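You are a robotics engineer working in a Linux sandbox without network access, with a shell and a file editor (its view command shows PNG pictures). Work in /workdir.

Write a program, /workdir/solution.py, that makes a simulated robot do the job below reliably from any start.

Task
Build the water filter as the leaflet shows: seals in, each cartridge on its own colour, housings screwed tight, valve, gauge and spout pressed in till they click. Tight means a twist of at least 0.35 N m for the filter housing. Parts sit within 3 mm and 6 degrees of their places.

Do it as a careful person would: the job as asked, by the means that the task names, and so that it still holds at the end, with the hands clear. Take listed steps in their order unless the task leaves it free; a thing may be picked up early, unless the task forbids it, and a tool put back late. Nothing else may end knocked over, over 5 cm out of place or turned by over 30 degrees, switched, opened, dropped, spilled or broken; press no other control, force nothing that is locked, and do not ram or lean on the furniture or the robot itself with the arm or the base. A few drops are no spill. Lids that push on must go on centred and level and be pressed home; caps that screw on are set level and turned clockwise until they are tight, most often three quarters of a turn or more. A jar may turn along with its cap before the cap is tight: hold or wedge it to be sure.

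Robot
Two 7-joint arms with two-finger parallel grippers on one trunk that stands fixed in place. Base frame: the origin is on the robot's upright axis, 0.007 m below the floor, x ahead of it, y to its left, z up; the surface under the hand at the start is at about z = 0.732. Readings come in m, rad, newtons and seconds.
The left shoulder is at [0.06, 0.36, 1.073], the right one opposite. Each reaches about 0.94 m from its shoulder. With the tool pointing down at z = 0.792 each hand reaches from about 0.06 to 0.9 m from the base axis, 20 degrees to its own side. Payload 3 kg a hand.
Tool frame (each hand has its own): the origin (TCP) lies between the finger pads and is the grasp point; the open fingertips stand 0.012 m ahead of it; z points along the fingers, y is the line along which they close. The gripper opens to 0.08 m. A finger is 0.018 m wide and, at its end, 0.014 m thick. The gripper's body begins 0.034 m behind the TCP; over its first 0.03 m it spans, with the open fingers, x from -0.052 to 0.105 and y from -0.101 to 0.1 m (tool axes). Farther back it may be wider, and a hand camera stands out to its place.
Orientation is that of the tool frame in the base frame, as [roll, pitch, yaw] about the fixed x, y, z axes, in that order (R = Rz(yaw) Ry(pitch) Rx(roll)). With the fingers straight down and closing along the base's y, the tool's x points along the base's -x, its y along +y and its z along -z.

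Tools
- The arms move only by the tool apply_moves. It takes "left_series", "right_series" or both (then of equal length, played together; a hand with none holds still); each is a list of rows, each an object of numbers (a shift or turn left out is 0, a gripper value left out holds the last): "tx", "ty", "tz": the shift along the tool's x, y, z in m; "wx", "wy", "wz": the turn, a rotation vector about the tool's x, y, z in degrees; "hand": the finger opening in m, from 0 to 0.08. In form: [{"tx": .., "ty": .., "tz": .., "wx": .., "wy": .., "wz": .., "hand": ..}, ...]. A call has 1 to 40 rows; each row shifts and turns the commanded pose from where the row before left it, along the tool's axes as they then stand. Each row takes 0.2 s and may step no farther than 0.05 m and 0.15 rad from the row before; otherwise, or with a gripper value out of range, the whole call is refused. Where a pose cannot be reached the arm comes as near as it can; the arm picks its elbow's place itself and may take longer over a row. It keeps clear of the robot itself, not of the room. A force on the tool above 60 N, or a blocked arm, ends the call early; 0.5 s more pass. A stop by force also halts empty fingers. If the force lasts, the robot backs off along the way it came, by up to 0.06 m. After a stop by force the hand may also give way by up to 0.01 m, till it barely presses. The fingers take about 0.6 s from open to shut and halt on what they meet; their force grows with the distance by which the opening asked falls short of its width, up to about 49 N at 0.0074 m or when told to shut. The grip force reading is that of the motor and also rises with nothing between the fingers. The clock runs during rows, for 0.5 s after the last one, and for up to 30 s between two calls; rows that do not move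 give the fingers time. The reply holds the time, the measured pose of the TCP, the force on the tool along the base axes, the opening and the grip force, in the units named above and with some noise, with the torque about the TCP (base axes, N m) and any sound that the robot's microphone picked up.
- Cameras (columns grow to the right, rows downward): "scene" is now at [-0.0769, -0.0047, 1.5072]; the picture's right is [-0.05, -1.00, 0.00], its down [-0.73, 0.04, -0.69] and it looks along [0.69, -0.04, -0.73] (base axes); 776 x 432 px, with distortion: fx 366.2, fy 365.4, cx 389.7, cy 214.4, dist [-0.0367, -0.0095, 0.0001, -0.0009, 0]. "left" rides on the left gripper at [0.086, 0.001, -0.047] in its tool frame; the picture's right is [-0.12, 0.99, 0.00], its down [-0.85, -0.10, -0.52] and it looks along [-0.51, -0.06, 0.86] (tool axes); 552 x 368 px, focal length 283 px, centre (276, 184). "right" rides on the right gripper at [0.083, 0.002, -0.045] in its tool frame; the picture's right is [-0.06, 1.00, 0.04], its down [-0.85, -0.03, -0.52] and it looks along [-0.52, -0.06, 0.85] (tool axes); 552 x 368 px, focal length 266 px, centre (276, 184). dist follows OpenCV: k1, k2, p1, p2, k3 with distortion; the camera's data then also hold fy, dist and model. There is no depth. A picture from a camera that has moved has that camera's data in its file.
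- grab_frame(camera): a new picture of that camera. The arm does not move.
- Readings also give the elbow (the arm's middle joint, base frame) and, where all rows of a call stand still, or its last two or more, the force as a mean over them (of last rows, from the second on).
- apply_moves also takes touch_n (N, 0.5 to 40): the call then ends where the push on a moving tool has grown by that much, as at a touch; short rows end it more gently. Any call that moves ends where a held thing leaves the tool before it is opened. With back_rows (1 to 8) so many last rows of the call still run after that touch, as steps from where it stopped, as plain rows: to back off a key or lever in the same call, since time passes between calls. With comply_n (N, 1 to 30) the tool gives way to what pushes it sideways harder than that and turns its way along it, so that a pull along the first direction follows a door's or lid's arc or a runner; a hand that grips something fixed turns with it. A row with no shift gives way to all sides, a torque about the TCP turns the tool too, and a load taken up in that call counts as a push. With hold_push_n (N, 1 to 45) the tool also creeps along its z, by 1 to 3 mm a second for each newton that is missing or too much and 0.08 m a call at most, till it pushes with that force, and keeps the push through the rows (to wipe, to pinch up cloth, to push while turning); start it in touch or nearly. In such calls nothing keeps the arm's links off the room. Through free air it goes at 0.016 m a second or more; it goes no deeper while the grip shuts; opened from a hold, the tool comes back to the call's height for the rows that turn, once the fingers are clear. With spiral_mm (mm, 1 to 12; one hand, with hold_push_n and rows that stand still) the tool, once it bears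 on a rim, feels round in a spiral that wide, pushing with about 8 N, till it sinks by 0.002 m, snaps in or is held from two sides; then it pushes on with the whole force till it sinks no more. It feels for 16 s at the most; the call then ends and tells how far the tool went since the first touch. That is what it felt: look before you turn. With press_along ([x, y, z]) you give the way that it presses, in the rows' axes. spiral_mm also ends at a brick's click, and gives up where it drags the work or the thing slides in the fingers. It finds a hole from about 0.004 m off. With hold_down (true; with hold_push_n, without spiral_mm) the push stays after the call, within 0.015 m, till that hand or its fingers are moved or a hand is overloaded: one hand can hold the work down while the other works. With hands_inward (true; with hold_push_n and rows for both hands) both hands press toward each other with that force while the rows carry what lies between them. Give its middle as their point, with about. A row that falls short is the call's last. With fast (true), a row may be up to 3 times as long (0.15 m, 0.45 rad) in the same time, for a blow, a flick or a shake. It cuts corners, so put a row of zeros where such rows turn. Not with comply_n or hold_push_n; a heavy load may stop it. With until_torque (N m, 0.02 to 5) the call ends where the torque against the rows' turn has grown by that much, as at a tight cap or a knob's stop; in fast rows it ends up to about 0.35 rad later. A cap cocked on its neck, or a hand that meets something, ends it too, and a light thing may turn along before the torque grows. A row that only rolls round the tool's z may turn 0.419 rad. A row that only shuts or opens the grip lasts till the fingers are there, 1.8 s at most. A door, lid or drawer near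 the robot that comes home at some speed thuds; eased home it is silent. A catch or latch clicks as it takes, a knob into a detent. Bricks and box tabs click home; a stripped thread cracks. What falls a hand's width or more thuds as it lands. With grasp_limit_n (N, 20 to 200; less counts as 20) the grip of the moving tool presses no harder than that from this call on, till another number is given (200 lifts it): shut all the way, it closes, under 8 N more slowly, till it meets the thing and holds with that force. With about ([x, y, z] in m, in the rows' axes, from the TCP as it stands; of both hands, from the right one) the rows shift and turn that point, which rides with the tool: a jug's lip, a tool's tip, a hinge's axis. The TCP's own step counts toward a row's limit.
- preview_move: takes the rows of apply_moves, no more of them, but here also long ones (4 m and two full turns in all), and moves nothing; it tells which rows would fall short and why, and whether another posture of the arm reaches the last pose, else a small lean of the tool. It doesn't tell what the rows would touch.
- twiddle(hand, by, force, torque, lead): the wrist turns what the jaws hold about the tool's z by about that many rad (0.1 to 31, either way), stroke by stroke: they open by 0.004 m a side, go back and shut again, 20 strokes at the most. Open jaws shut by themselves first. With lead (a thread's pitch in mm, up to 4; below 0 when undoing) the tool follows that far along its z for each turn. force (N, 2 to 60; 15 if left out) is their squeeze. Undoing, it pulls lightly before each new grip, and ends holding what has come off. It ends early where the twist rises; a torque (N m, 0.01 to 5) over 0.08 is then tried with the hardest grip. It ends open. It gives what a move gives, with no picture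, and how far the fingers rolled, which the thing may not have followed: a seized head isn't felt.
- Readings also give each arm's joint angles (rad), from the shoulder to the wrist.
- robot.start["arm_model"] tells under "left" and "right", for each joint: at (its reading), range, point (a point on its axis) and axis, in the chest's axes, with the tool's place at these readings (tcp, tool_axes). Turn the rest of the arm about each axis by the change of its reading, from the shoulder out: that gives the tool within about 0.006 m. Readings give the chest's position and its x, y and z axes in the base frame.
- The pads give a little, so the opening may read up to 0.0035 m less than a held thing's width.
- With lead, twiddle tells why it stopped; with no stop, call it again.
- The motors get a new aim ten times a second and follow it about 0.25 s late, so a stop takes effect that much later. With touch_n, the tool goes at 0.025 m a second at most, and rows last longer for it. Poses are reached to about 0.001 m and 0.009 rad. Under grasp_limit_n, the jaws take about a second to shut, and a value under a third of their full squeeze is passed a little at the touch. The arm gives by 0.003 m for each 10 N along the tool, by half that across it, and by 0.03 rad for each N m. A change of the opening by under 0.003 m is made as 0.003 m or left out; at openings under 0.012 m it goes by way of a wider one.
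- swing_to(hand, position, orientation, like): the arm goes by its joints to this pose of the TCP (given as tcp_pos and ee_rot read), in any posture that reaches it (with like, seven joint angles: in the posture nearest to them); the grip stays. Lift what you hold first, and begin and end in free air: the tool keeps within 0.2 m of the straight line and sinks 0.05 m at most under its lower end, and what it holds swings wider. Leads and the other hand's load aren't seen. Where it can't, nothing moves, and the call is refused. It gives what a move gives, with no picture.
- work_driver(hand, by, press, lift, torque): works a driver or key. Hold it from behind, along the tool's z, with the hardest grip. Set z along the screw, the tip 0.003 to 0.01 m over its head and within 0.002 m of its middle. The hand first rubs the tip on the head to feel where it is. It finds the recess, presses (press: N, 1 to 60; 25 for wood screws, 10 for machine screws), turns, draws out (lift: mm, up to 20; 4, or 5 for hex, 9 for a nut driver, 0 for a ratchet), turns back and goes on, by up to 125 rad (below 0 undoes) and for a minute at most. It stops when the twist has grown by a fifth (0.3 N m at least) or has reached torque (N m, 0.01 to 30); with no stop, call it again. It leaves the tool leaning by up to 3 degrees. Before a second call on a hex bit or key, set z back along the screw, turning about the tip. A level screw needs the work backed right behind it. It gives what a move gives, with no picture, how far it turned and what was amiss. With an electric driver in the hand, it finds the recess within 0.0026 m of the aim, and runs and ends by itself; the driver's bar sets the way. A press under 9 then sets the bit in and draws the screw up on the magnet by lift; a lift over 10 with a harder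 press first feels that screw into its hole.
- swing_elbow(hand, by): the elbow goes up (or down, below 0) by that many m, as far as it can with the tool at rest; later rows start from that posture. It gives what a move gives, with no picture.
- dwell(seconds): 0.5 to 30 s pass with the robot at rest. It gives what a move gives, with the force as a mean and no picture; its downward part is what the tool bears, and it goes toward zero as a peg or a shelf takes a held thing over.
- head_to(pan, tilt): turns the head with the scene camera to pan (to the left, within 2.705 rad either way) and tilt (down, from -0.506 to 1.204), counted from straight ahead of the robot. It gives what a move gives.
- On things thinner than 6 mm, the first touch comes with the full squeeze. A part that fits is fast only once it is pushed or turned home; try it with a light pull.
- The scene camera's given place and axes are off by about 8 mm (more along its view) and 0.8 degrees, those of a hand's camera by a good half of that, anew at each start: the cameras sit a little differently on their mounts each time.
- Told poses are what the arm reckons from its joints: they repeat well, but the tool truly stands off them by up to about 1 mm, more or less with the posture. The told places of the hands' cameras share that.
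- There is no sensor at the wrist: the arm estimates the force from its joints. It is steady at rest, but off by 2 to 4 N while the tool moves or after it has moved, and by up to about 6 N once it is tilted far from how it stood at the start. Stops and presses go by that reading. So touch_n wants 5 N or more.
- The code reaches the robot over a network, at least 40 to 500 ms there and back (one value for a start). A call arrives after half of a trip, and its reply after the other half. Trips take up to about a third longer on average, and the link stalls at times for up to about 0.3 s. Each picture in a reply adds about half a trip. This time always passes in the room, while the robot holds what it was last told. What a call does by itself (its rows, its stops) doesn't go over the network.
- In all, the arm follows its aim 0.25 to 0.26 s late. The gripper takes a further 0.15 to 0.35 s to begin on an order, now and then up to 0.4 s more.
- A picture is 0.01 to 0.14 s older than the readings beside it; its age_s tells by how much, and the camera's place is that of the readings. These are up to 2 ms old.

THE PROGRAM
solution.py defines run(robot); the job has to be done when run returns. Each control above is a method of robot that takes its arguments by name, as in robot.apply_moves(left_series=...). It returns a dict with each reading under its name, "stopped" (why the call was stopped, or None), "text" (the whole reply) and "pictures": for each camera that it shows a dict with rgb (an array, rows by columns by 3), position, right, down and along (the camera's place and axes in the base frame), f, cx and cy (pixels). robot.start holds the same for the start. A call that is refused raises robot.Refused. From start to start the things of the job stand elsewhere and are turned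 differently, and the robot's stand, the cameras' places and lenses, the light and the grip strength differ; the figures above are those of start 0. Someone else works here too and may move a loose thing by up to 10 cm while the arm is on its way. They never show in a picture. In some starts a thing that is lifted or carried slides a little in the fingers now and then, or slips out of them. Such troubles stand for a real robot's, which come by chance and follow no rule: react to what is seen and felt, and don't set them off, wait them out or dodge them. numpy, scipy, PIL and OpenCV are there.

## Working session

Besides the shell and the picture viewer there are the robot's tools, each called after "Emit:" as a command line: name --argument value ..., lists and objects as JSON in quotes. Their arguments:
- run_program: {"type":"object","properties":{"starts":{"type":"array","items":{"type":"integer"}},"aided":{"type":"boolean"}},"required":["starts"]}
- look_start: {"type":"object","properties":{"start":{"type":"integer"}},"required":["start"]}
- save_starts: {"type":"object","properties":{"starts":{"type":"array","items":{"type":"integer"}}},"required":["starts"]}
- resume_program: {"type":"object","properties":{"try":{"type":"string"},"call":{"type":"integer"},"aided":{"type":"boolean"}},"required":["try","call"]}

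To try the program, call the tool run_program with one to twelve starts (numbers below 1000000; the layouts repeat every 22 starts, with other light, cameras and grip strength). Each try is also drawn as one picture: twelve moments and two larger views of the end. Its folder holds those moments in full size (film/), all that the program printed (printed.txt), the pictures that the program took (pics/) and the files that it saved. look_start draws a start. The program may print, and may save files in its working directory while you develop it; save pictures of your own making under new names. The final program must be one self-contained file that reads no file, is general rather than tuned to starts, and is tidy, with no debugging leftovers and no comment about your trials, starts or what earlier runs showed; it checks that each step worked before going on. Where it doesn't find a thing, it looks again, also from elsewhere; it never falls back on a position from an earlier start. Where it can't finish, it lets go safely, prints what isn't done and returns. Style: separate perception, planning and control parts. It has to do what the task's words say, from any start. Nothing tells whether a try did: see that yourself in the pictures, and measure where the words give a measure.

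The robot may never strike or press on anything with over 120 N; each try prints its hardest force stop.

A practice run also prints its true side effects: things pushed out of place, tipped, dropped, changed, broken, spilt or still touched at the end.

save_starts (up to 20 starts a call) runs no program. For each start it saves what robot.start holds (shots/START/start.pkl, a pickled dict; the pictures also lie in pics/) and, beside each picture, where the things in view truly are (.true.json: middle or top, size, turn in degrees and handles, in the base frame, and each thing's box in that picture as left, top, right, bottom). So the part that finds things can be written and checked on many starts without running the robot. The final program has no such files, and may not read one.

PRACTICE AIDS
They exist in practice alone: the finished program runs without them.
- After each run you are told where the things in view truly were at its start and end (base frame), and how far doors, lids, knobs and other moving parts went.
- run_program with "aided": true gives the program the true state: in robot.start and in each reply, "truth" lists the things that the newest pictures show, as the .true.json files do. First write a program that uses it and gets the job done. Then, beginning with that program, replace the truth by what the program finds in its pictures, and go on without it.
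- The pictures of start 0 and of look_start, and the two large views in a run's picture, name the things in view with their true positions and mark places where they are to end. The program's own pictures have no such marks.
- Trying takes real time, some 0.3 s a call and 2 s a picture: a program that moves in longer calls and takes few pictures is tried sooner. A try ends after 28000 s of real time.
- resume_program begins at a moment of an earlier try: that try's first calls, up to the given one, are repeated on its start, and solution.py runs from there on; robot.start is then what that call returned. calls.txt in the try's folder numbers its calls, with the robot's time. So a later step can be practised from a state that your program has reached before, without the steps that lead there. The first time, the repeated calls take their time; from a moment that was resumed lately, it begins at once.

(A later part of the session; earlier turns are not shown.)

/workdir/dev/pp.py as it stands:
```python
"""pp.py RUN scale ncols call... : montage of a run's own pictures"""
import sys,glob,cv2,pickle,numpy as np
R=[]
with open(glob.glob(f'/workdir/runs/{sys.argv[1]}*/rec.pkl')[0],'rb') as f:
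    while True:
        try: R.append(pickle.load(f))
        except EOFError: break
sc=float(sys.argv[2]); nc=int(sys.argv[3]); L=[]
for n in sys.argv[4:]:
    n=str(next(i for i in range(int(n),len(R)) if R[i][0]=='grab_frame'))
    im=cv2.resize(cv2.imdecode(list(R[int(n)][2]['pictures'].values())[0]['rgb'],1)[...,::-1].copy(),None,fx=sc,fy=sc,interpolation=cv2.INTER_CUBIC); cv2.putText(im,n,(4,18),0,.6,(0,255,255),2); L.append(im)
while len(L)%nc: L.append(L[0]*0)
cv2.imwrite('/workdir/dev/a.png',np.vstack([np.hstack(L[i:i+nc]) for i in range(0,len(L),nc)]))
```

View /workdir/runs/034_start16/film.png

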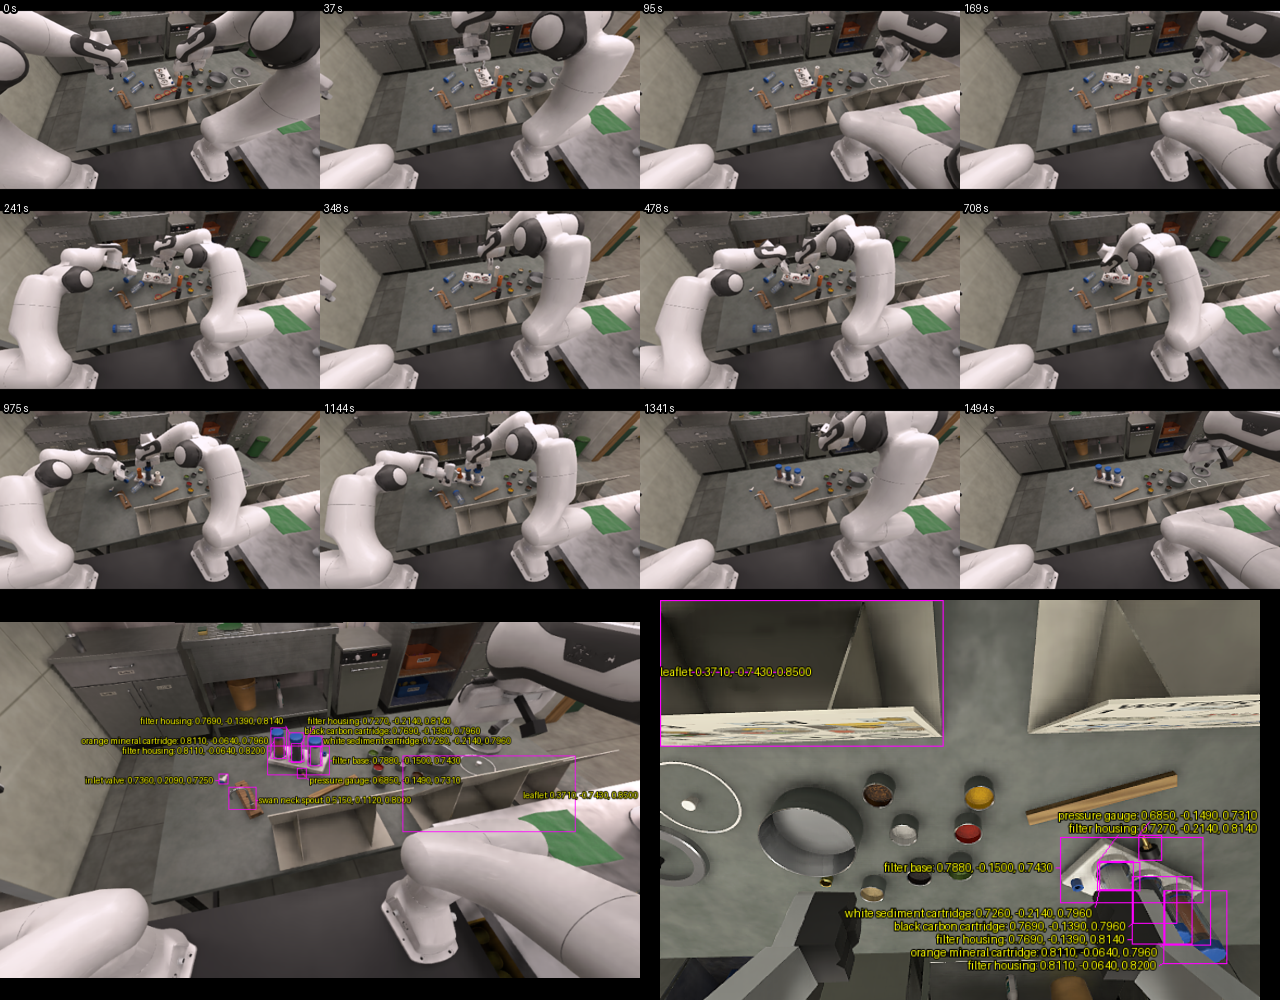

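```bash
cd /workdir; cat dev/lg.py; python dev/lg.py 034_start16 125 330 200 'PRINT|=====|in_seat|relocate|found seal|pick|refresh seal|load slid|rows.*\{(25|32|40)|grip 58|60 N|blocked' | cut -c1-210
```

```text
"""lg.py RUN from to [width] [regex]: compact log between call numbers"""
import sys,glob,re
a,b=int(sys.argv[2]),int(sys.argv[3]); W=int(sys.argv[4]) if len(sys.argv)>4 else 170; rx=sys.argv[5] if len(sys.argv)>5 else '.'; n=0
for l in open(glob.glob(f'/workdir/runs/{sys.argv[1]}*/log.txt')[0] if sys.argv[1]!='r' else '/tmp/replay.txt'):
    m=re.match(r'(\d+) ',l)
    if m: n=int(m[1])
    if a<=n<=b and re.search(rx,l):
        l=re.sub(r'(?<=[pFr ])\[([-\d. e+]*)\]',lambda m:'['+' '.join('%.1f'%float(x) if abs(float(x))>=1 else ('%.2f'%float(x)).replace('0.','.') for x in m[1].split())+']',l)
        l=re.sub(r' +',' ',l).replace("{'touch_n': ",'{').replace(' t%s'%'',' t').strip()
        l=re.sub(r' t\d+ ',' ',l)
        print(((str(n)+' ') if not m else '')+l[:W])
146 found seal 0.53 [606.4 -341.2 733.8]
146 found seal 0.04 [647.9 -510.9 733.8]
146 in_seat 0.09 [-86.0 21.6 38.5] r[-2.7 2.3 .14] TE [-3.5 12.1 2.7] yaw -43.0 tilt 27
152 relocate seal moved [-3.9 13.3 26.8] 83.2deg TE [.64 -1.0 .40] yaw -43.0 tilt 27
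152 ===== seal at the white spigot
152 pick ['right tilt 0 w6 cost 0.2', None]
156 refresh seal moved [.20 -.11 .00] 0.0deg sup 0.66 like 0.87 TE [-.60 -.64 .20] yaw 6.0 tilt 0
168 load slid [.90 1.1 -1.3] r[-1.5 -.72 .11] in base [-87.1 21.1 101.0] r[1.9 .69 104.6] sup [.55 .59 .69 .76] d [.27 .11] TE [-.70 .49 .14] yaw -156.0 tilt 0 | base 7 -0.71 0.95] yaw 68.0 tilt 0
171 load slid [-.42 -.21 .34] r[.36 -1.2 -.08] in base [-86.0 23.1 47.3] r[.70 -1.4 105.2] sup [.55 .58 .68 .72] d [.28 .11] TE [.82 -.09 -.09] yaw -146.0 tilt 2 | base 2 -0.64 0.95] yaw 68.0 tilt 0
174 load slid [-.05 .01 .01] r[-.01 .12 -.01] in base [-86.3 21.5 48.3] r[-.20 .19 105.2] sup [.52 .57 .68 .72] d [.28 .11] TE [.63 -.36 -.17] yaw -146.0 tilt 2 | base 6 -0.7 0.95] yaw 68.0 tilt 0
186 r grip 58 p[733.8 -292.2 773.7] F[-.50 .80 .10] T[-0.03 -0.2 0.3 ] w57.8
195 r grip 58 p[735.3 -293.1 773.4] F[1.2 1.2 -.30] T[-0.08 0.25 0.36] w58.2
204 r grip 58 p[734.9 -293.8 772.0] F[.20 .60 -.20] T[-0.2 -0.13 0.21] w57.6
213 r grip 58 p[734.0 -292.7 776.0] F[.20 2.5 4.3] T[ 0.05 -0.18 0.13] w58.1
222 r grip 58 p[734.7 -293.7 773.7] F[.60 3.2 .40] T[ 0.15 -0.03 0.15] w58.3
233 r grip 58 p[735.5 -294.6 774.1] F[1.5 -.90 1.4] T[-0.29 0.14 0.16] w57.9
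237 PRINT seal at the white spigot: the seal does not go down
268 in_seat 0.57 [-86.4 21.6 26.7] r[-2.7 3.4 .13] TE [.09 -.50 1.5] yaw -40.0 tilt 0
268 ===== seal at the white spigot
277 r grip 58 p[731.3 -289.0 774.0] F[.90 -2.3 1.4] T[-0.36 0.13 0.12] w58.2
286 r grip 58 p[733.3 -287.7 776.3] F[4.5 1.7 3.4] T[-0.24 -0.03 0.14] w57.8
295 r grip 58 p[731.8 -288.5 772.8] F[1.5 -.20 1.0] T[-0.22 0.11 0.26] w58.0
304 r grip 58 p[734.0 -287.4 777.1] F[3.5 2.7 6.0] T[-0.21 0.09 0.11] w57.9
315 refresh seal moved [-.07 .55 -.77] 0.2deg sup 0.65 like 0.84 [-85.7 22.1 27.2] r[.10 -.08 .03] TE [.41 -.05 .95] yaw -41.0 tilt 0
315 ===== seal at the orange spigot
315 PRINT seal at the orange spigot: no seal can be seen
```

```bash
cd /workdir; export OMP_NUM_THREADS=1; python dev/pp.py 034_start16 0.75 4 120 122 148 150 170 180 240 270; python dev/lg.py 034_start16 180 315 130 'rows.*\{(25|32|40)|refresh base' | cut -c1-150; python dev/lg.py 034_start16 180 315 130 "touch_n': (25|32|40)" | cut -c1-150
```

```text
180 refresh base moved [.85 2.5 .00] 0.3deg sup 0.75 like 0.87 TE [.10 -.25 .95] yaw 68.0 tilt 0
268 refresh base moved [-.00 .00 .00] 0.0deg sup 0.73 like 0.74 TE [-.04 -1.1 .95] yaw 67.0 tilt 0
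271 refresh base moved [-.00 -.43 .00] 0.1deg sup 0.72 like 0.69 TE [-.04 -.67 .95] yaw 67.0 tilt 0
315 refresh base moved [-.35 .43 .00] 0.2deg sup 0.72 like 0.59 TE [.31 -.09 .95] yaw 67.0 tilt 0
182 r rows11 {25} p[736.8 -294.2 775.8] F[-.20 -.50 4.0] T[-0.08 -0.01 0.44] w21.3 ["stopped in row 8 (right hand): F changed by a
191 r rows11 {25} p[734.6 -292.7 776.0] F[-.50 .10 2.8] T[-0.07 -0.13 0.14] w22.3 ["stopped in row 7 (right hand): F changed by as
200 r rows12 {32} p[735.6 -292.9 779.8] F[-2.4 1.9 4.0] T[-0.32 -0.11 0.2 ] w22.2 ["stopped in row 8 (right hand): F changed by as
209 r rows13 {40} p[737.1 -293.4 771.7] F[2.5 1.1 4.3] T[-0.08 0.18 0.26] w21.9 ["stopped in row 13 (right hand): F changed by as 
218 r rows13 {40} p[734.3 -292.7 771.1] F[-1.3 2.9 5.2] T[-0.37 0.02 0.13] w21.7 ["stopped in row 12 (right hand): F changed by as
227 r rows13 {40} p[734.0 -293.6 761.8] F[-14.0 -.40 29.0] T[-0.16 -0.19 0.24] w22.4
229 r rows13 {40} p[735.7 -293.6 770.2] F[-2.9 2.5 5.0] T[-0.33 -0.01 0.12] w22.6 ["stopped in row 13 (right hand): F changed by a
273 r rows11 {25} p[732.2 -287.6 775.5] F[-1.4 .70 3.8] T[-0.21 -0.11 0.08] w22.3 ["stopped in row 8 (right hand): F changed by as
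282 r rows11 {25} p[731.2 -287.3 775.3] F[-2.0 1.4 4.1] T[-0.28 -0.1 0.26] w22.0 ["stopped in row 7 (right hand): F changed by as 
291 r rows12 {32} p[731.6 -287.7 779.8] F[.90 .70 1.6] T[-0.06 0.37 0.04] w22.2 ["stopped in row 8 (right hand): F changed by as m
300 r rows13 {40} p[736.4 -287.6 774.6] F[-2.2 1.0 4.9] T[-0.23 0.14 0.29] w22.1 ["stopped in row 13 (right hand): F changed by as
309 r rows13 {40} p[734.9 -288.5 762.0] F[-2.7 3.3 2.5] T[-0.38 0.06 0.33] w21.3 ['stopped in row 13 (right hand): F passed its li
311 r rows13 {40} p[733.4 -288.5 761.9] F[-11.0 -2.0 28.3] T[-0.38 0.39 0.1 ] w22.4
```

View /workdir/dev/a.png

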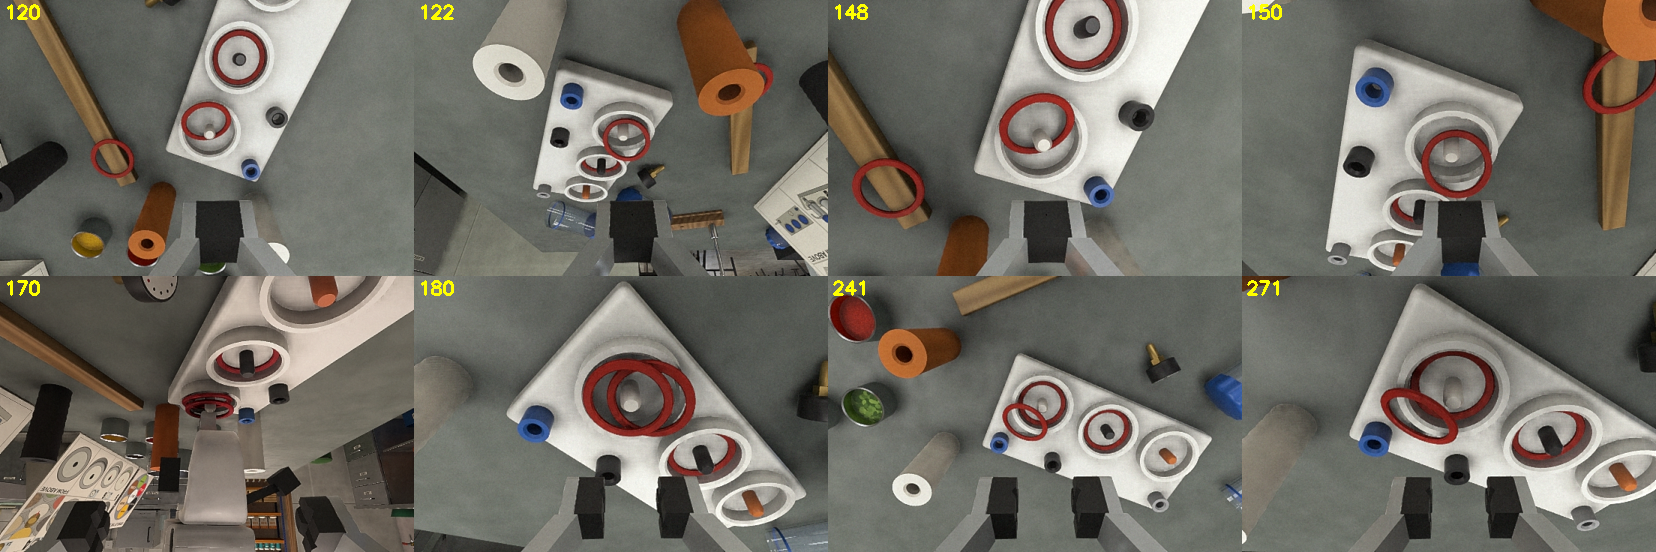

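```bash
cd /workdir; python dev/lg.py 034_start16 316 700 150 'PRINT|=====|in_seat|relocate|pick|stroke|refresh base moved \[[^]]*[0-9][0-9]\.|refresh base moved \[[^]]*[3-9]\.[0-9]|until_torque.*stopped' | cut -c1-170
```

```text
349 in_seat 0.00 [85.2 21.5 36.6] r[2.2 -2.2 .03] TE [-33.7 -78.1 -8.4] yaw -71.0 tilt 0
355 relocate seal moved [15.2 -2.5 29.2] 139.1deg TE [.38 -1.1 1.0] yaw -116.0 tilt 16
355 ===== seal at the orange spigot
355 pick ['right tilt 0 w6 cost 0.1', None]
372 stroke 1.57 of 1.57 right tilt 0 w15 cost 0.1
384 ===== black cartridge
384 pick ['right tilt 0 w39 cost 0.1', None]
404 ===== white cartridge
404 pick ['right tilt 0 w39 cost 0.1', None]
424 ===== orange cartridge
424 pick ['right tilt 0 w39 cost 0.1', None]
448 ===== housing over the black cartridge
448 pick ['right tilt 66 w57 cost 2.1', None]
477 refresh base moved [.66 3.5 .00] 0.3deg sup 0.80 like 0.67 TE [.13 -.69 .95] yaw 66.0 tilt 0
480 refresh base moved [2.3 10.4 .00] 0.8deg sup 0.80 like 0.68 TE [.83 -1.1 .95] yaw 65.0 tilt 0
483 refresh base moved [.49 9.4 .00] 0.7deg sup 0.79 like 0.65 TE [.32 -1.5 .95] yaw 64.0 tilt 0
490 refresh base moved [-.63 11.9 .00] 1.2deg sup 0.80 like 0.60 TE [.49 -1.3 .95] yaw 63.0 tilt 0
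493 refresh base moved [-1.4 11.1 .00] 1.1deg sup 0.77 like 0.60 TE [.88 -.29 .95] yaw 62.0 tilt 0
496 refresh base moved [-.22 10.7 .00] 1.2deg sup 0.78 like 0.63 TE [.62 -.45 .95] yaw 61.0 tilt 0
499 refresh base moved [.63 9.3 .00] 0.9deg sup 0.78 like 0.62 TE [.06 -.57 .95] yaw 60.0 tilt 0
502 stroke -4.30 of -4.30 right tilt 0 w58 cost 0.2
538 r rows12 {'until_torque': 0.45} p[770.1 -138.3 867.9] F[.70 2.8 2.0] T[-0.36 0.76 0.06] w57.1 ['stopped in row 12 (right hand): the torque grew by
542 r rows9 {'until_torque': 0.7} p[770.1 -138.2 867.8] F[.90 1.4 1.2] T[-0.19 0.69 0.15] w57.0 ['stopped in row 4 (right hand): the torque grew by th
549 ===== housing over the white cartridge
549 pick ['right tilt 78 w57 cost 0.7', 'right tilt 78 w57 cost 5.5']
564 pick ['left tilt 42 w58 cost 1.2', None]
585 stroke -4.30 of -4.30 right tilt 0 w58 cost 0.1
623 r rows12 {'until_torque': 0.45} p[727.6 -213.4 868.1] F[1.5 3.3 2.8] T[-0.09 0.96 -0.27] w56.5 ['stopped in row 11 (right hand): the torque grew b
627 r rows9 {'until_torque': 0.7} p[727.6 -213.4 867.8] F[.20 1.1 4.1] T[ 0.04 1.1 -0.11] w56.5 ['stopped in row 3 (right hand): the torque grew by th
634 ===== housing over the orange cartridge
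634 pick ['left tilt 54 w58 cost 0.8', None]
658 PRINT housing over the orange cartridge: no hand can turn the housing
694 in_seat 0.52 [85.3 22.6 36.8] r[.06 .13 .00] TE [.97 -.61 1.4] yaw 11.0 tilt 0
694 ===== housing over the orange cartridge
694 PRINT housing over the orange cartridge: no hand can turn the housing
```

```bash
cd /workdir; cat src/n_moves.py
```

```text
DETOUR = 3.0
FINGERTIPS = Grasp(pose(12.1 * MM * EZ) @ DOWN, 15 * MM, 22 * MM)


@dataclass
class Hold:
    """A way to take or leave a thing: the tool's poses and postures when drawn back, at the thing, and after the move."""
    hand: str
    grasp: Grasp
    tools: np.ndarray
    joints: np.ndarray
    cost: float

    @property
    def frame(self):
        return self.tools[1] @ inverse(self.grasp.frame)


class Station:
    """What it costs to take or leave a thing, by hand, by pose of the thing and by grasp."""

    def __init__(self, planner, thing, frames, grasps, rise=LIFT, extra=0.0, leaving=False, touched=()):
        tools = frames[:, None] @ np.array([grasp.frame for grasp in grasps])
        paths = np.stack([backed(tools, APPROACH), backed(tools, APPROACH / 2), tools,
                          shifted(tools, rise / 2 * EZ), shifted(tools, rise * EZ)], 2).reshape(-1, 5, 4, 4)
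        costs = (np.broadcast_to(extra, (2, *tools.shape[:2])) + [grasp.cost for grasp in grasps]).reshape(2, -1)
        costs[:, paths[:, 2, 2, 2] > 0.3] = np.inf
        openings = np.tile([grasp.release if leaving else grasp.opening for grasp in grasps], len(frames))
        live = np.isfinite(costs).any(0)
        costs[:, live] += planner.hand_cost(paths[live], openings[live, None], (thing,), touched, thing.kind.lowest(frames[0]))
        joints, costs = zip(*(planner.stops(hand, paths[:, ::2], cost) for hand, cost in zip(HANDS, costs)))
        self.grasps, self.paths = grasps, paths[:, ::2].reshape(*tools.shape[:2], 3, 4, 4)
        self.joints, self.costs = np.reshape(joints, (2, *tools.shape[:2], 3, 7)), np.reshape(costs, (2, *tools.shape[:2]))

    def best(self, extra=0.0):
        """The cheapest hold, given further costs by hand, pose and grasp; None if there is none."""
        total = self.costs + extra
        hand, frame, grasp = index = np.unravel_index(total.argmin(), total.shape)
        if np.isfinite(total[index]):
            return Hold(HANDS[hand], self.grasps[grasp], self.paths[frame, grasp], self.joints[index], total[index])
        return None

    @property
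    def least(self):
        return self.costs.min(1, keepdims=True)


def only(hand):
    return np.where(np.array(HANDS) == hand, 0, np.inf)[:, None, None]


class Tactician:
    """Chooses hands, grasps and places for moving things."""

    def __init__(self, planner):
        self.planner, self.world = planner, planner.world

    def standing_cost(self, thing, frames, least, ample, skip=()):
        """How tight it is for the thing itself at each pose."""
        balls = carried(frames, thing.kind.balls)
        return crowding(self.planner.rooms(balls, (thing, *skip), table=False).min(-1), least, ample)

    def taking(self, thing):
        return Station(self.planner, thing, thing.kind.spins(thing.pose), thing.kind.grasps,
                       touched=self.world.all_of(REST, BASE) if thing.kind is SEAL else ())

    def seating(self, thing, seat, grasps):
        """Setting a part loosely into its seat. A fitting may go in at any turn, since it can be turned there."""
        base = self.world.base
        spins = wrap(circle(24))
        frames = seat.frame(base, seat.loose) @ turned(EZ, spins)
        extra = np.zeros(len(spins))
        if not thing.kind.round:
            extra = (spins != 0) * 2.0 + 0.5 * np.abs(spins) + self.standing_cost(thing, frames, 4 * MM, 10 * MM, (base,))
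        return Station(self.planner, thing, frames, grasps, seat.clear - seat.loose, extra[:, None], leaving=True,
                       touched=(base,) if thing.kind is SEAL else ())

    def spots(self, thing, count=400):
        """Resting poses on free parts of the table, with their costs."""
        kind, random = thing.kind, np.random.default_rng(0)
        rests = np.array([rest for rest in kind.rests[:2] if kind.lowest(rest) < 2 * MM])
        x, y, yaw = random.uniform((0.4, -0.5, -np.pi), (0.8, 0.5, np.pi), (6 * count, 3)).T
        frames = flat_pose(x, y, self.world.table, yaw) @ rests[random.integers(len(rests), size=len(x))]
        costs = self.standing_cost(thing, frames, 0.02, FAR) + np.where(self.world.on_table(place(frames)), 0, np.inf)
        best = np.argsort(costs, kind="stable")[:count]
        return frames[best], costs[best]

    def probe(self):
        """A way to set the fingertips on a free part of the table, near the base."""
        patch = Thing(SEAL, np.eye(4))
        frames, costs = self.spots(patch)
        costs = costs + 5 * norm(place(frames) - place(self.world.base.pose))
        return Station(self.planner, patch, frames, [FINGERTIPS], extra=costs[:, None]).best()

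    def detour(self, thing, grasps, before, after):
        """The best way to set a thing down so as to take it anew; None if there is none.

        Before and after are costs by hand and grasp: of the given grasps so far, and of the kind's grasps from then on.
        """
        spots, costs = self.spots(thing)
        frames = thing.kind.spins(spots[:, None], 4)
        spins = frames.shape[1]
        leaving = Station(self.planner, thing, np.vstack(frames), grasps, extra=costs.repeat(spins)[:, None] + before, leaving=True)
        chosen = np.argsort(leaving.costs.min((0, 2)).reshape(-1, spins).min(1))[:100]
        again = Station(self.planner, thing, np.vstack(frames[chosen]), thing.kind.grasps, extra=after + DETOUR)
        onward = np.full(len(spots), np.inf)
        onward[chosen] = again.costs.min((0, 2)).reshape(-1, spins).min(1)
        return leaving.best(onward.repeat(spins)[:, None])

    def pick(self, thing, seat, reluctance):
        """The hold in which to take a part that is bound for a seat, and the one to set it down in if that is better by far enough."""
        grasps = thing.kind.grasps
        taking, seating = self.taking(thing), self.seating(thing, seat, grasps)
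        direct = (taking.least + seating.least).min() - reluctance
        if taking.costs.min() + seating.costs.min() + 2 * DETOUR < direct:
            easiest = np.argsort(taking.costs.min((0, 1)))[:6]
            leaving = self.detour(thing, [grasps[index] for index in easiest], taking.least[..., easiest], seating.least)
            if leaving and leaving.cost < direct:
                return taking.best(only(leaving.hand) + [0 if grasp is leaving.grasp else np.inf for grasp in grasps]), leaving
        return taking.best(seating.least), None

    def along(self, thing, ways, grasps, extra=0.0, moving=()):
        """The best hold that takes a thing along one of the ways (ways by poses), with others moving along."""
        tools = (ways[:, None] @ np.array([grasp.frame for grasp in grasps])[:, None]).reshape(-1, *ways.shape[1:])
        paths = np.concatenate([backed(tools[:, :1], APPROACH), tools, backed(tools[:, -1:], APPROACH)], 1)
        openings = np.tile([grasp.release for grasp in grasps], len(ways))[:, None]
        costs = (np.broadcast_to(extra, len(ways))[:, None] + [grasp.cost for grasp in grasps]).ravel()
        costs += np.maximum(self.planner.hand_cost(paths[:, :2], openings, (thing,)),
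                            self.planner.hand_cost(paths[:, 2:], openings, (thing, *moving)))
        joints, costs = map(np.array, zip(*(self.planner.stops(hand, paths, costs, haste=0.3) for hand in HANDS)))
        hand, best = np.unravel_index(costs.argmin(), costs.shape)
        return Hold(HANDS[hand], grasps[best % len(grasps)], paths[best], joints[hand, best], costs[hand, best])

    def stroke(self, thing, turn, grasps):
        """A hold that turns an upright thing about its axis by as much of the given angle as can be; and that angle."""
        starts, found = thing.kind.spins(thing.pose, 24), []
        for share in (1, 0.75, 0.55, 0.4, 0.28, 0.18):
            loss = 2.5 * np.log(1 / share) + (share < 1)
            if all(hold.cost > loss + 0.5 for hold, _ in found):
                angles = np.linspace(0, share * turn, int(abs(share * turn) / 0.4) + 2)
                found.append((self.along(thing, starts[:, None] @ turned(EZ, angles), grasps, loss), angles[-1]))
        hold, angle = min(found, key=lambda option: option[0].cost)
        if hold.cost == np.inf:
            raise Failure(f"no hand can turn the {thing.kind.name}")
        return hold, angle

    def stretch(self, frames, wrists):
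        """For each pose of the base, how far from a shoulder a wrist has to go to reach one point of each group."""
        shoulders = [limb.arm.shoulder for limb in self.planner.limbs.values()]
        return np.max([np.min([norm(apply(frames, points) - shoulder).min(-1) for shoulder in shoulders], 0) for points in wrists], 0)

    def drag(self, handle, wrists, easy, most):
        """A hold on the handle that draws the base nearer, if the work on it needs more than the most stretch; else None."""
        base, random, count = self.world.base, self.planner.random, 2500
        if self.stretch(base.pose, wrists) < most:
            return None
        shifts, yaws = random.laplace(0, 0.07, (count, 3)) * (1, 1, 0), wrap(random.laplace(0, 0.5, count))
        shares = np.linspace(0, 1, 7)
        ways = shifted(base.pose @ turned(EZ, yaws[:, None] * shares), shifts[:, None] * shares[:, None])
        before, after = self.stretch(ways[:, ::6], wrists).T
        costs = np.where(after < before - 0.015, 120 * np.maximum(after - easy, 0) + 5 * norm(shifts) + 0.7 * np.abs(yaws), np.inf)
        costs += np.where(self.world.on_table(place(ways[:, -1])), 0, np.inf)
        ways, costs = ways[costs < np.inf], costs[costs < np.inf]
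        costs += self.standing_cost(base, ways[:, 2:], 6 * MM, 30 * MM, self.world.mounted).mean(1)
        best = np.argsort(costs)[:5]
        ways = handle.kind.spins((ways[best] @ inverse(base.pose) @ handle.pose)[:, :, None], 24).swapaxes(1, 2)
        hold = self.along(handle, np.vstack(ways), [grasp for grasp in handle.kind.grasps if grasp.tilt < 40 * DEG],
                          costs[best].repeat(ways.shape[1]), (base, *self.world.mounted))
        return hold if hold.cost < np.inf else None


def wrist_points(spot, tilt=0.0, *sides):
    """Where the wrist is when the hand works at a spot of the base, tilted towards each of the sides; in degrees."""
    return spot + 0.05 * EZ + 0.207 * (np.cos(tilt * DEG) * EZ + np.sin(tilt * DEG) * heading(np.array(sides or [0]) * DEG))


SOCKET_WRISTS = [wrist_points(spot) for spot in SOCKETS.values()]
PORT_WRISTS = [wrist_points(PORTS["valve"], 60, 180, 225, 270), wrist_points(PORTS["valve"], 25, 250), wrist_points(PORTS["gauge"], 30, 270)]
```

```bash
cd /workdir; export OMP_NUM_THREADS=1; python dev/lg.py 034_start16 448 503 190 | grep -v ' pic ' | cut -c1-200; python dev/pp.py 034_start16 0.75 4 473 474 476 477 479 480 498 499
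```

```text
448 refresh base moved [-.32 .29 .00] 0.1deg sup 0.77 like 0.78 TE [.50 -1.2 .95] yaw 66.0 tilt 0
448 refresh orange cartridge moved [-.08 .59 .81] 0.2deg sup 0.74 like 0.97 [86.3 22.0 28.8] r[-.10 .08 15.3] TE [.53 -.00 -.61] yaw -121.0 tilt 0
448 ===== housing over the black cartridge
448 pick ['right tilt 66 w57 cost 2.1', None]
449 r grip 79 p[794.7 -145.4 931.1] F[1.4 2.4 .30] T[-0.19 0.15 0.22] w79.9
450 l swing p[665.6 273.0 1107.6] F[.50 2.4 -1.3] T[-0.35 0.03 0.07] w80.0 q[-0.13 0.16 0.19 1.8 0.36 1.19 1.01]
451 l swing p[299.9 499.4 1157.4] F[-.50 1.1 -2.0] T[-0.12 -0.08 0.2 ] w80.0 q[-0.28 -0.94 -0.18 2.62 -0.14 1.46 0.83]
452 r swing p[380.3 203.6 967.4] F[1.1 .70 -.20] T[0.01 0.08 0.05] w79.9 q[ 0.52 0.64 0.73 1.55 -0.54 1.35 -3.18]
453 r swing p[330.7 175.3 806.4] F[1.2 -.60 .80] T[ 0.09 -0.24 0.15] w79.9 q[ 0.52 0.94 0.73 1.55 -0.54 1.35 -3.18]
454 refresh housing moved [.69 -.55 .00] 0.4deg sup 0.50 like 0.96 TE [.08 .54 -.50] yaw 171.0 tilt 90
455 r rows2 {8.0} p[318.3 151.8 752.0] F[1.6 -.10 .20] T[-0.02 0.31 0.04] w79.9
456 r grip 0 p[318.3 151.5 752.0] F[1.4 -1.8 .90] T[0.05 0.3 0.06] w56.6
457 r rows5 p[318.6 152.0 822.7] F[1.2 -.30 -2.6] T[ 0.06 -0.1 -0.07] w56.6
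458 r swing p[366.3 174.9 968.6] F[1.8 .70 -3.7] T[-0.14 0.2 0. ] w56.6 q[ 0.45 0.56 0.78 1.69 -0.53 1.32 -3.17]
459 r swing p[516.7 98.2 959.2] F[.30 -.20 -4.2] T[-0.25 0.02 0.26] w56.6 q[ 0.3 0.55 0.71 1.75 -0.9 1.2 -2.61]
460 r swing p[634.4 4.1 962.7] F[1.7 .80 -3.6] T[-0.21 0.02 0. ] w56.6 q[ 0.13 0.55 0.67 1.79 -1.27 1.1 -2.05]
461 r swing p[715.7 -98.5 967.1] F[2.7 -.40 -3.1] T[-0.22 0.18 0.18] w56.6 q[ 0.01 0.54 0.57 1.84 -1.63 0.98 -1.48]
462 r swing p[761.9 -203.9 962.7] F[2.8 -.20 -4.2] T[-0.18 0.13 0.01] w56.3 q[-0.14 0.54 0.52 1.89 -2. 0.87 -0.92]
463 l swing p[620.0 335.9 1126.5] F[-1.2 .40 -.80] T[-0.18 -0.19 0.13] w80.0 q[-0.08 -0.03 0.09 1.97 0.1 1.15 -0.33]
464 l swing p[763.7 25.1 911.4] F[.40 2.5 -1.2] T[-0.37 -0.09 0.13] w80.0 q[ 0.04 0.89 0.44 1.32 0.35 0.84 -1.49]
466 refresh base moved [.05 .10 .00] 0.1deg sup 0.80 like 0.61 TE [.46 -1.3 .95] yaw 66.0 tilt 0
466 load slid [-5.1 -1.6 2.5] r[2.4 -1.6 1.9] in base [5.6 24.8 143.5] r[-.38 -3.4 91.2] sup [.56 .33 .77 .09] d [.33 .20] TE [.40 -4.0 2.8] yaw 53.0 tilt 1 | base 6 -1.16 0.95] yaw 66.0 tilt 0
467 r swing p[769.0 -204.9 1047.2] F[2.3 .30 -5.7] T[-0.26 -0.18 -0.07] w56.3 q[-0.02 0.39 0.38 1.89 -1.95 0.85 -0.92]
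468 r swing p[760.7 -203.9 967.5] F[3.5 .10 -5.0] T[-0.26 -0.1 0.08] w56.3 q[ 0.07 0.5 0.28 1.89 -1.93 0.85 -0.91]
469 l swing p[763.7 25.0 912.3] F[.90 1.7 -.80] T[-0.29 0.01 0.16] w80.0 q[ 0.04 0.89 0.44 1.32 0.35 0.84 -1.49]
471 refresh base moved [.43 -.37 .00] 0.0deg sup 0.78 like 0.58 TE [.53 -.79 .95] yaw 66.0 tilt 0
471 load slid [.48 .77 .88] r[-2.2 1.7 -3.4] in base [-7.6 19.2 149.7] r[1.9 4.3 89.3] sup [.42 .30 .67 .11] d [.34 .20] TE [-.07 .15 2.7] yaw 52.0 tilt 3 | base 3 -1.34 0.95] yaw 66.0 tilt 0
472 r rows4 {12.0} p[761.1 -203.4 864.9] F[3.1 .70 -4.5] T[-0.25 -0.04 0.05] w56.3
474 refresh base moved [-.21 -.25 .00] 0.1deg sup 0.80 like 0.68 TE [.84 -1.1 .95] yaw 66.0 tilt 0
474 load slid [-1.2 2.4 1.4] r[-4.9 .92 -4.1] in base [-13.1 19.7 45.1] r[4.2 5.2 87.2] sup [.38 .33 .78 .59] d [.37 .20] TE [1.8 6.4 4.4] yaw 53.0 tilt 1 | base 8 -1.17 0.95] yaw 66.0 tilt 0
475 r rows2 {12.0} p[760.0 -204.5 866.2] F[1.9 -3.5 -4.5] T[-0.6 -0.01 -0.1 ] w56.3
477 refresh base moved [.66 3.5 .00] 0.3deg sup 0.80 like 0.67 TE [.13 -.69 .95] yaw 66.0 tilt 0
477 load slid [-.57 -.38 -.55] r[-.52 1.3 -2.0] in base [-10.8 18.4 45.9] r[.77 3.1 89.9] sup [.43 .35 .78 .58] d [.37 .20] TE [1.7 6.4 4.3] yaw 55.0 tilt 7 | base 1 -0.68 0.95] yaw 66.0 tilt 0
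478 r rows2 {12.0} p[762.4 -198.4 867.0] F[1.8 -2.5 -4.3] T[-0.65 -0.07 -0.19] w56.3
480 refresh base moved [2.3 10.4 .00] 0.8deg sup 0.80 like 0.68 TE [.83 -1.1 .95] yaw 65.0 tilt 0
480 load slid [-.09 .11 .07] r[-.37 .14 -.32] in base [-11.7 17.9 46.2] r[.09 .97 90.8] sup [.38 .34 .77 .62] d [.36 .20] TE [1.2 7.1 5.0] yaw 55.0 tilt 9 | base 1 -1.06 0.95] yaw 65.0 tilt 0
481 r rows2 {12.0} p[763.9 -189.3 867.1] F[.00 -6.7 -2.8] T[-1.09 0.19 0.02] w56.3
483 refresh base moved [.49 9.4 .00] 0.7deg sup 0.79 like 0.65 TE [.32 -1.5 .95] yaw 64.0 tilt 0
483 load slid [-.05 -.04 .29] r[.32 1.4 .59] in base [-10.3 15.3 46.3] r[-1.2 1.0 90.3] sup [.41 .37 .79 .61] d [.35 .20] TE [.09 6.7 4.9] yaw 54.0 tilt 9 | base 3 -1.39 0.95] yaw 64.0 tilt 0
484 r rows7 {8.0} p[763.5 -189.2 857.9] F[1.9 -5.1 -4.0] T[-1.02 0.14 0.1 ] w56.3
485 r rows1 p[763.7 -188.3 865.6] F[2.6 -4.6 -7.3] T[-0.84 0.07 -0.13] w56.3
487 refresh base moved [.45 2.0 .00] 0.2deg sup 0.80 like 0.66 TE [.89 -1.4 .95] yaw 64.0 tilt 0
487 load slid [.03 -.06 -.01] r[.13 -.17 .21] in base [-10.0 15.7 45.0] r[-1.6 .20 90.6] sup [.44 .37 .78 .63] d [.35 .20] TE [-.08 6.1 5.2] yaw 54.0 tilt 10 | base 7 -1.38 0.95] yaw 64.0 tilt 0
488 r rows2 {12.0} p[765.0 -175.6 867.5] F[3.5 -3.0 -5.5] T[-0.75 0.02 -0.14] w56.3
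490 refresh base moved [-.63 11.9 .00] 1.2deg sup 0.80 like 0.60 TE [.49 -1.3 .95] yaw 63.0 tilt 0
490 load slid [.10 .02 .01] r[-.21 .46 -.16] in base [-10.4 15.2 46.7] r[-.36 .34 90.8] sup [.46 .38 .78 .61] d [.34 .20] TE [.16 7.0 4.5] yaw 53.0 tilt 10 | base 7 -1.23 0.95] yaw 63.0 tilt 0
491 r rows2 {12.0} p[764.6 -163.6 868.2] F[3.0 -3.1 -4.6] T[-0.66 0.01 -0.14] w56.3
493 refresh base moved [-1.4 11.1 .00] 1.1deg sup 0.77 like 0.60 TE [.88 -.29 .95] yaw 62.0 tilt 0
493 load slid [.11 -.04 -.28] r[-.11 -.61 -.04] in base [-10.6 16.5 47.1] r[.43 -.17 91.2] sup [.39 .38 .75 .63] d [.33 .20] TE [.51 7.0 5.1] yaw 52.0 tilt 10 | base -0.72 0.95] yaw 62.0 tilt 0
494 r rows2 {12.0} p[764.5 -151.9 867.0] F[1.4 -4.9 -2.7] T[-0.77 0. -0.02] w56.3
496 refresh base moved [-.22 10.7 .00] 1.2deg sup 0.78 like 0.63 TE [.62 -.45 .95] yaw 61.0 tilt 0
496 load slid [-.03 -.17 -.05] r[.44 -.15 .64] in base [-8.9 16.8 46.2] r[-.03 -.49 91.2] sup [.47 .37 .73 .62] d [.32 .20] TE [.59 5.8 5.0] yaw 51.0 tilt 9 | base 9 -0.3 0.95] yaw 61.0 tilt 0
497 r rows2 {12.0} p[764.7 -141.4 866.8] F[1.7 -5.6 -4.7] T[-1.1 -0.07 -0.05] w56.3
499 refresh base moved [.63 9.3 .00] 0.9deg sup 0.78 like 0.62 TE [.06 -.57 .95] yaw 60.0 tilt 0
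499 load slid [-.37 -.07 .82] r[.34 1.9 .49] in base [-7.4 13.1 45.7] r[-2.1 .88 90.6] sup [.48 .38 .75 .61] d [.31 .20] TE [-.50 6.1 4.5] yaw 50.0 tilt 9 | base 8 -0.47 0.95] yaw 60.0 tilt 0
500 r rows7 {8.0} p[763.9 -140.9 857.9] F[1.8 -5.4 -3.1] T[-0.83 0.21 0.26] w56.3
501 r grip 65 p[764.3 -139.3 858.7] F[4.4 4.1 -2.5] T[-0.38 -0.16 0.16] w65.7
502 r rows2 p[715.0 -118.5 885.5] F[3.0 .10 -2.7] T[-0.12 0.07 -0.01] w65.3
502 stroke -4.30 of -4.30 right tilt 0 w58 cost 0.2
503 r grip 66 p[714.8 -118.1 885.7] F[2.2 .00 -2.6] T[-0.1 0.03 0.02] w65.3
```

View /workdir/dev/a.png

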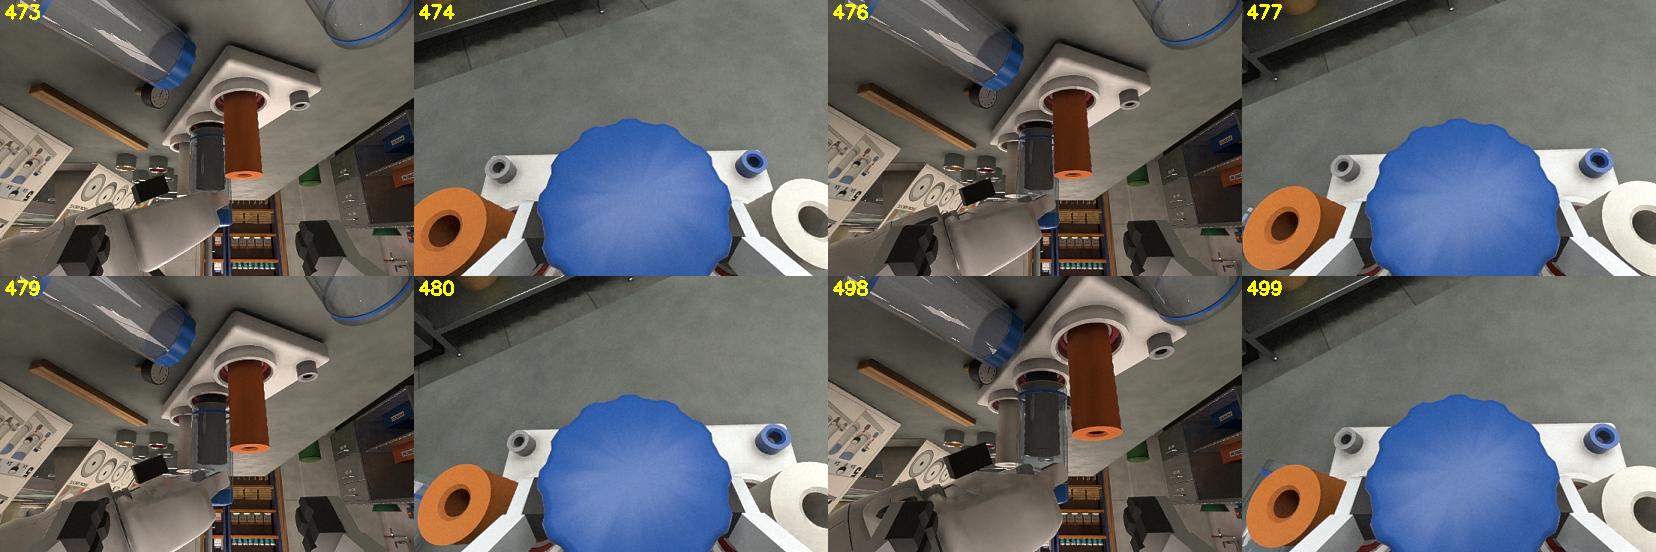

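```bash
cd /workdir; export OMP_NUM_THREADS=1; ONLY=466,471,474,480 DRAW=466,471,474,480 SPAN=.13 python dev/b2.py 034_start16; grep -n "HOUSING" src/c_things.py | head; sed -n '/^HOUSING/,/^VALVE/p' src/c_things.py
```

```text
034_start16 466 housing rel [-0.56 -2.88  1.84] load [ 0.4  -4.04  2.79] [0.56 0.33 0.77 0.09]
034_start16 474 housing rel [1.03 7.59 3.47] load [1.81 6.42 4.42] [0.38 0.33 0.78 0.59]
034_start16 480 housing rel [0.36 8.13 4.06] load [1.17 7.07 5.01] [0.38 0.34 0.77 0.62]
housing 4 [5.3  7.99 8.14]
148:COLLAR_TOP, REST_TOP, HOUSING_HEIGHT = mm(42, 14, 128)
179:HOUSING = Kind("housing", [post(108, 126.5, 28.3, "blue"), post(126.5, 128, 26.5, "blue", rims=()),
181:               [lying(np.pi / 2, 28.7 * MM), np.eye(4), lying(np.pi, HOUSING_HEIGHT)],
257:         + [Seat(f"housing over the {colour} cartridge", HOUSING, spot, *mm(32, 38, 41, 150)) for colour, spot in SOCKETS.items()]
HOUSING = Kind("housing", [post(108, 126.5, 28.3, "blue"), post(126.5, 128, 26.5, "blue", rims=()),
                           post(12, 15, 28.7, "blue", bore=27.5), post(0, 108, 28.5, "clear", rims=(-1,))],
               [lying(np.pi / 2, 28.7 * MM), np.eye(4), lying(np.pi, HOUSING_HEIGHT)],
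               grasps_at((0, 0, 119), 58, (0,), ANY_TILT, short=2, play=11)
               + [grasp for height in (95, 70) for grasp in
                  grasps_at((0, 0, height), 57.4, (0,), STEEP_TILT, short=6, cost=0.2, play=11)], round=True)
VALVE = Kind("valve", [post(0, 18, 4.75, "white"), post(18, 45, 9, "white"), Box(mm(-16, -3.5, 46), mm(7, 3.5, 53), "blue"),
```

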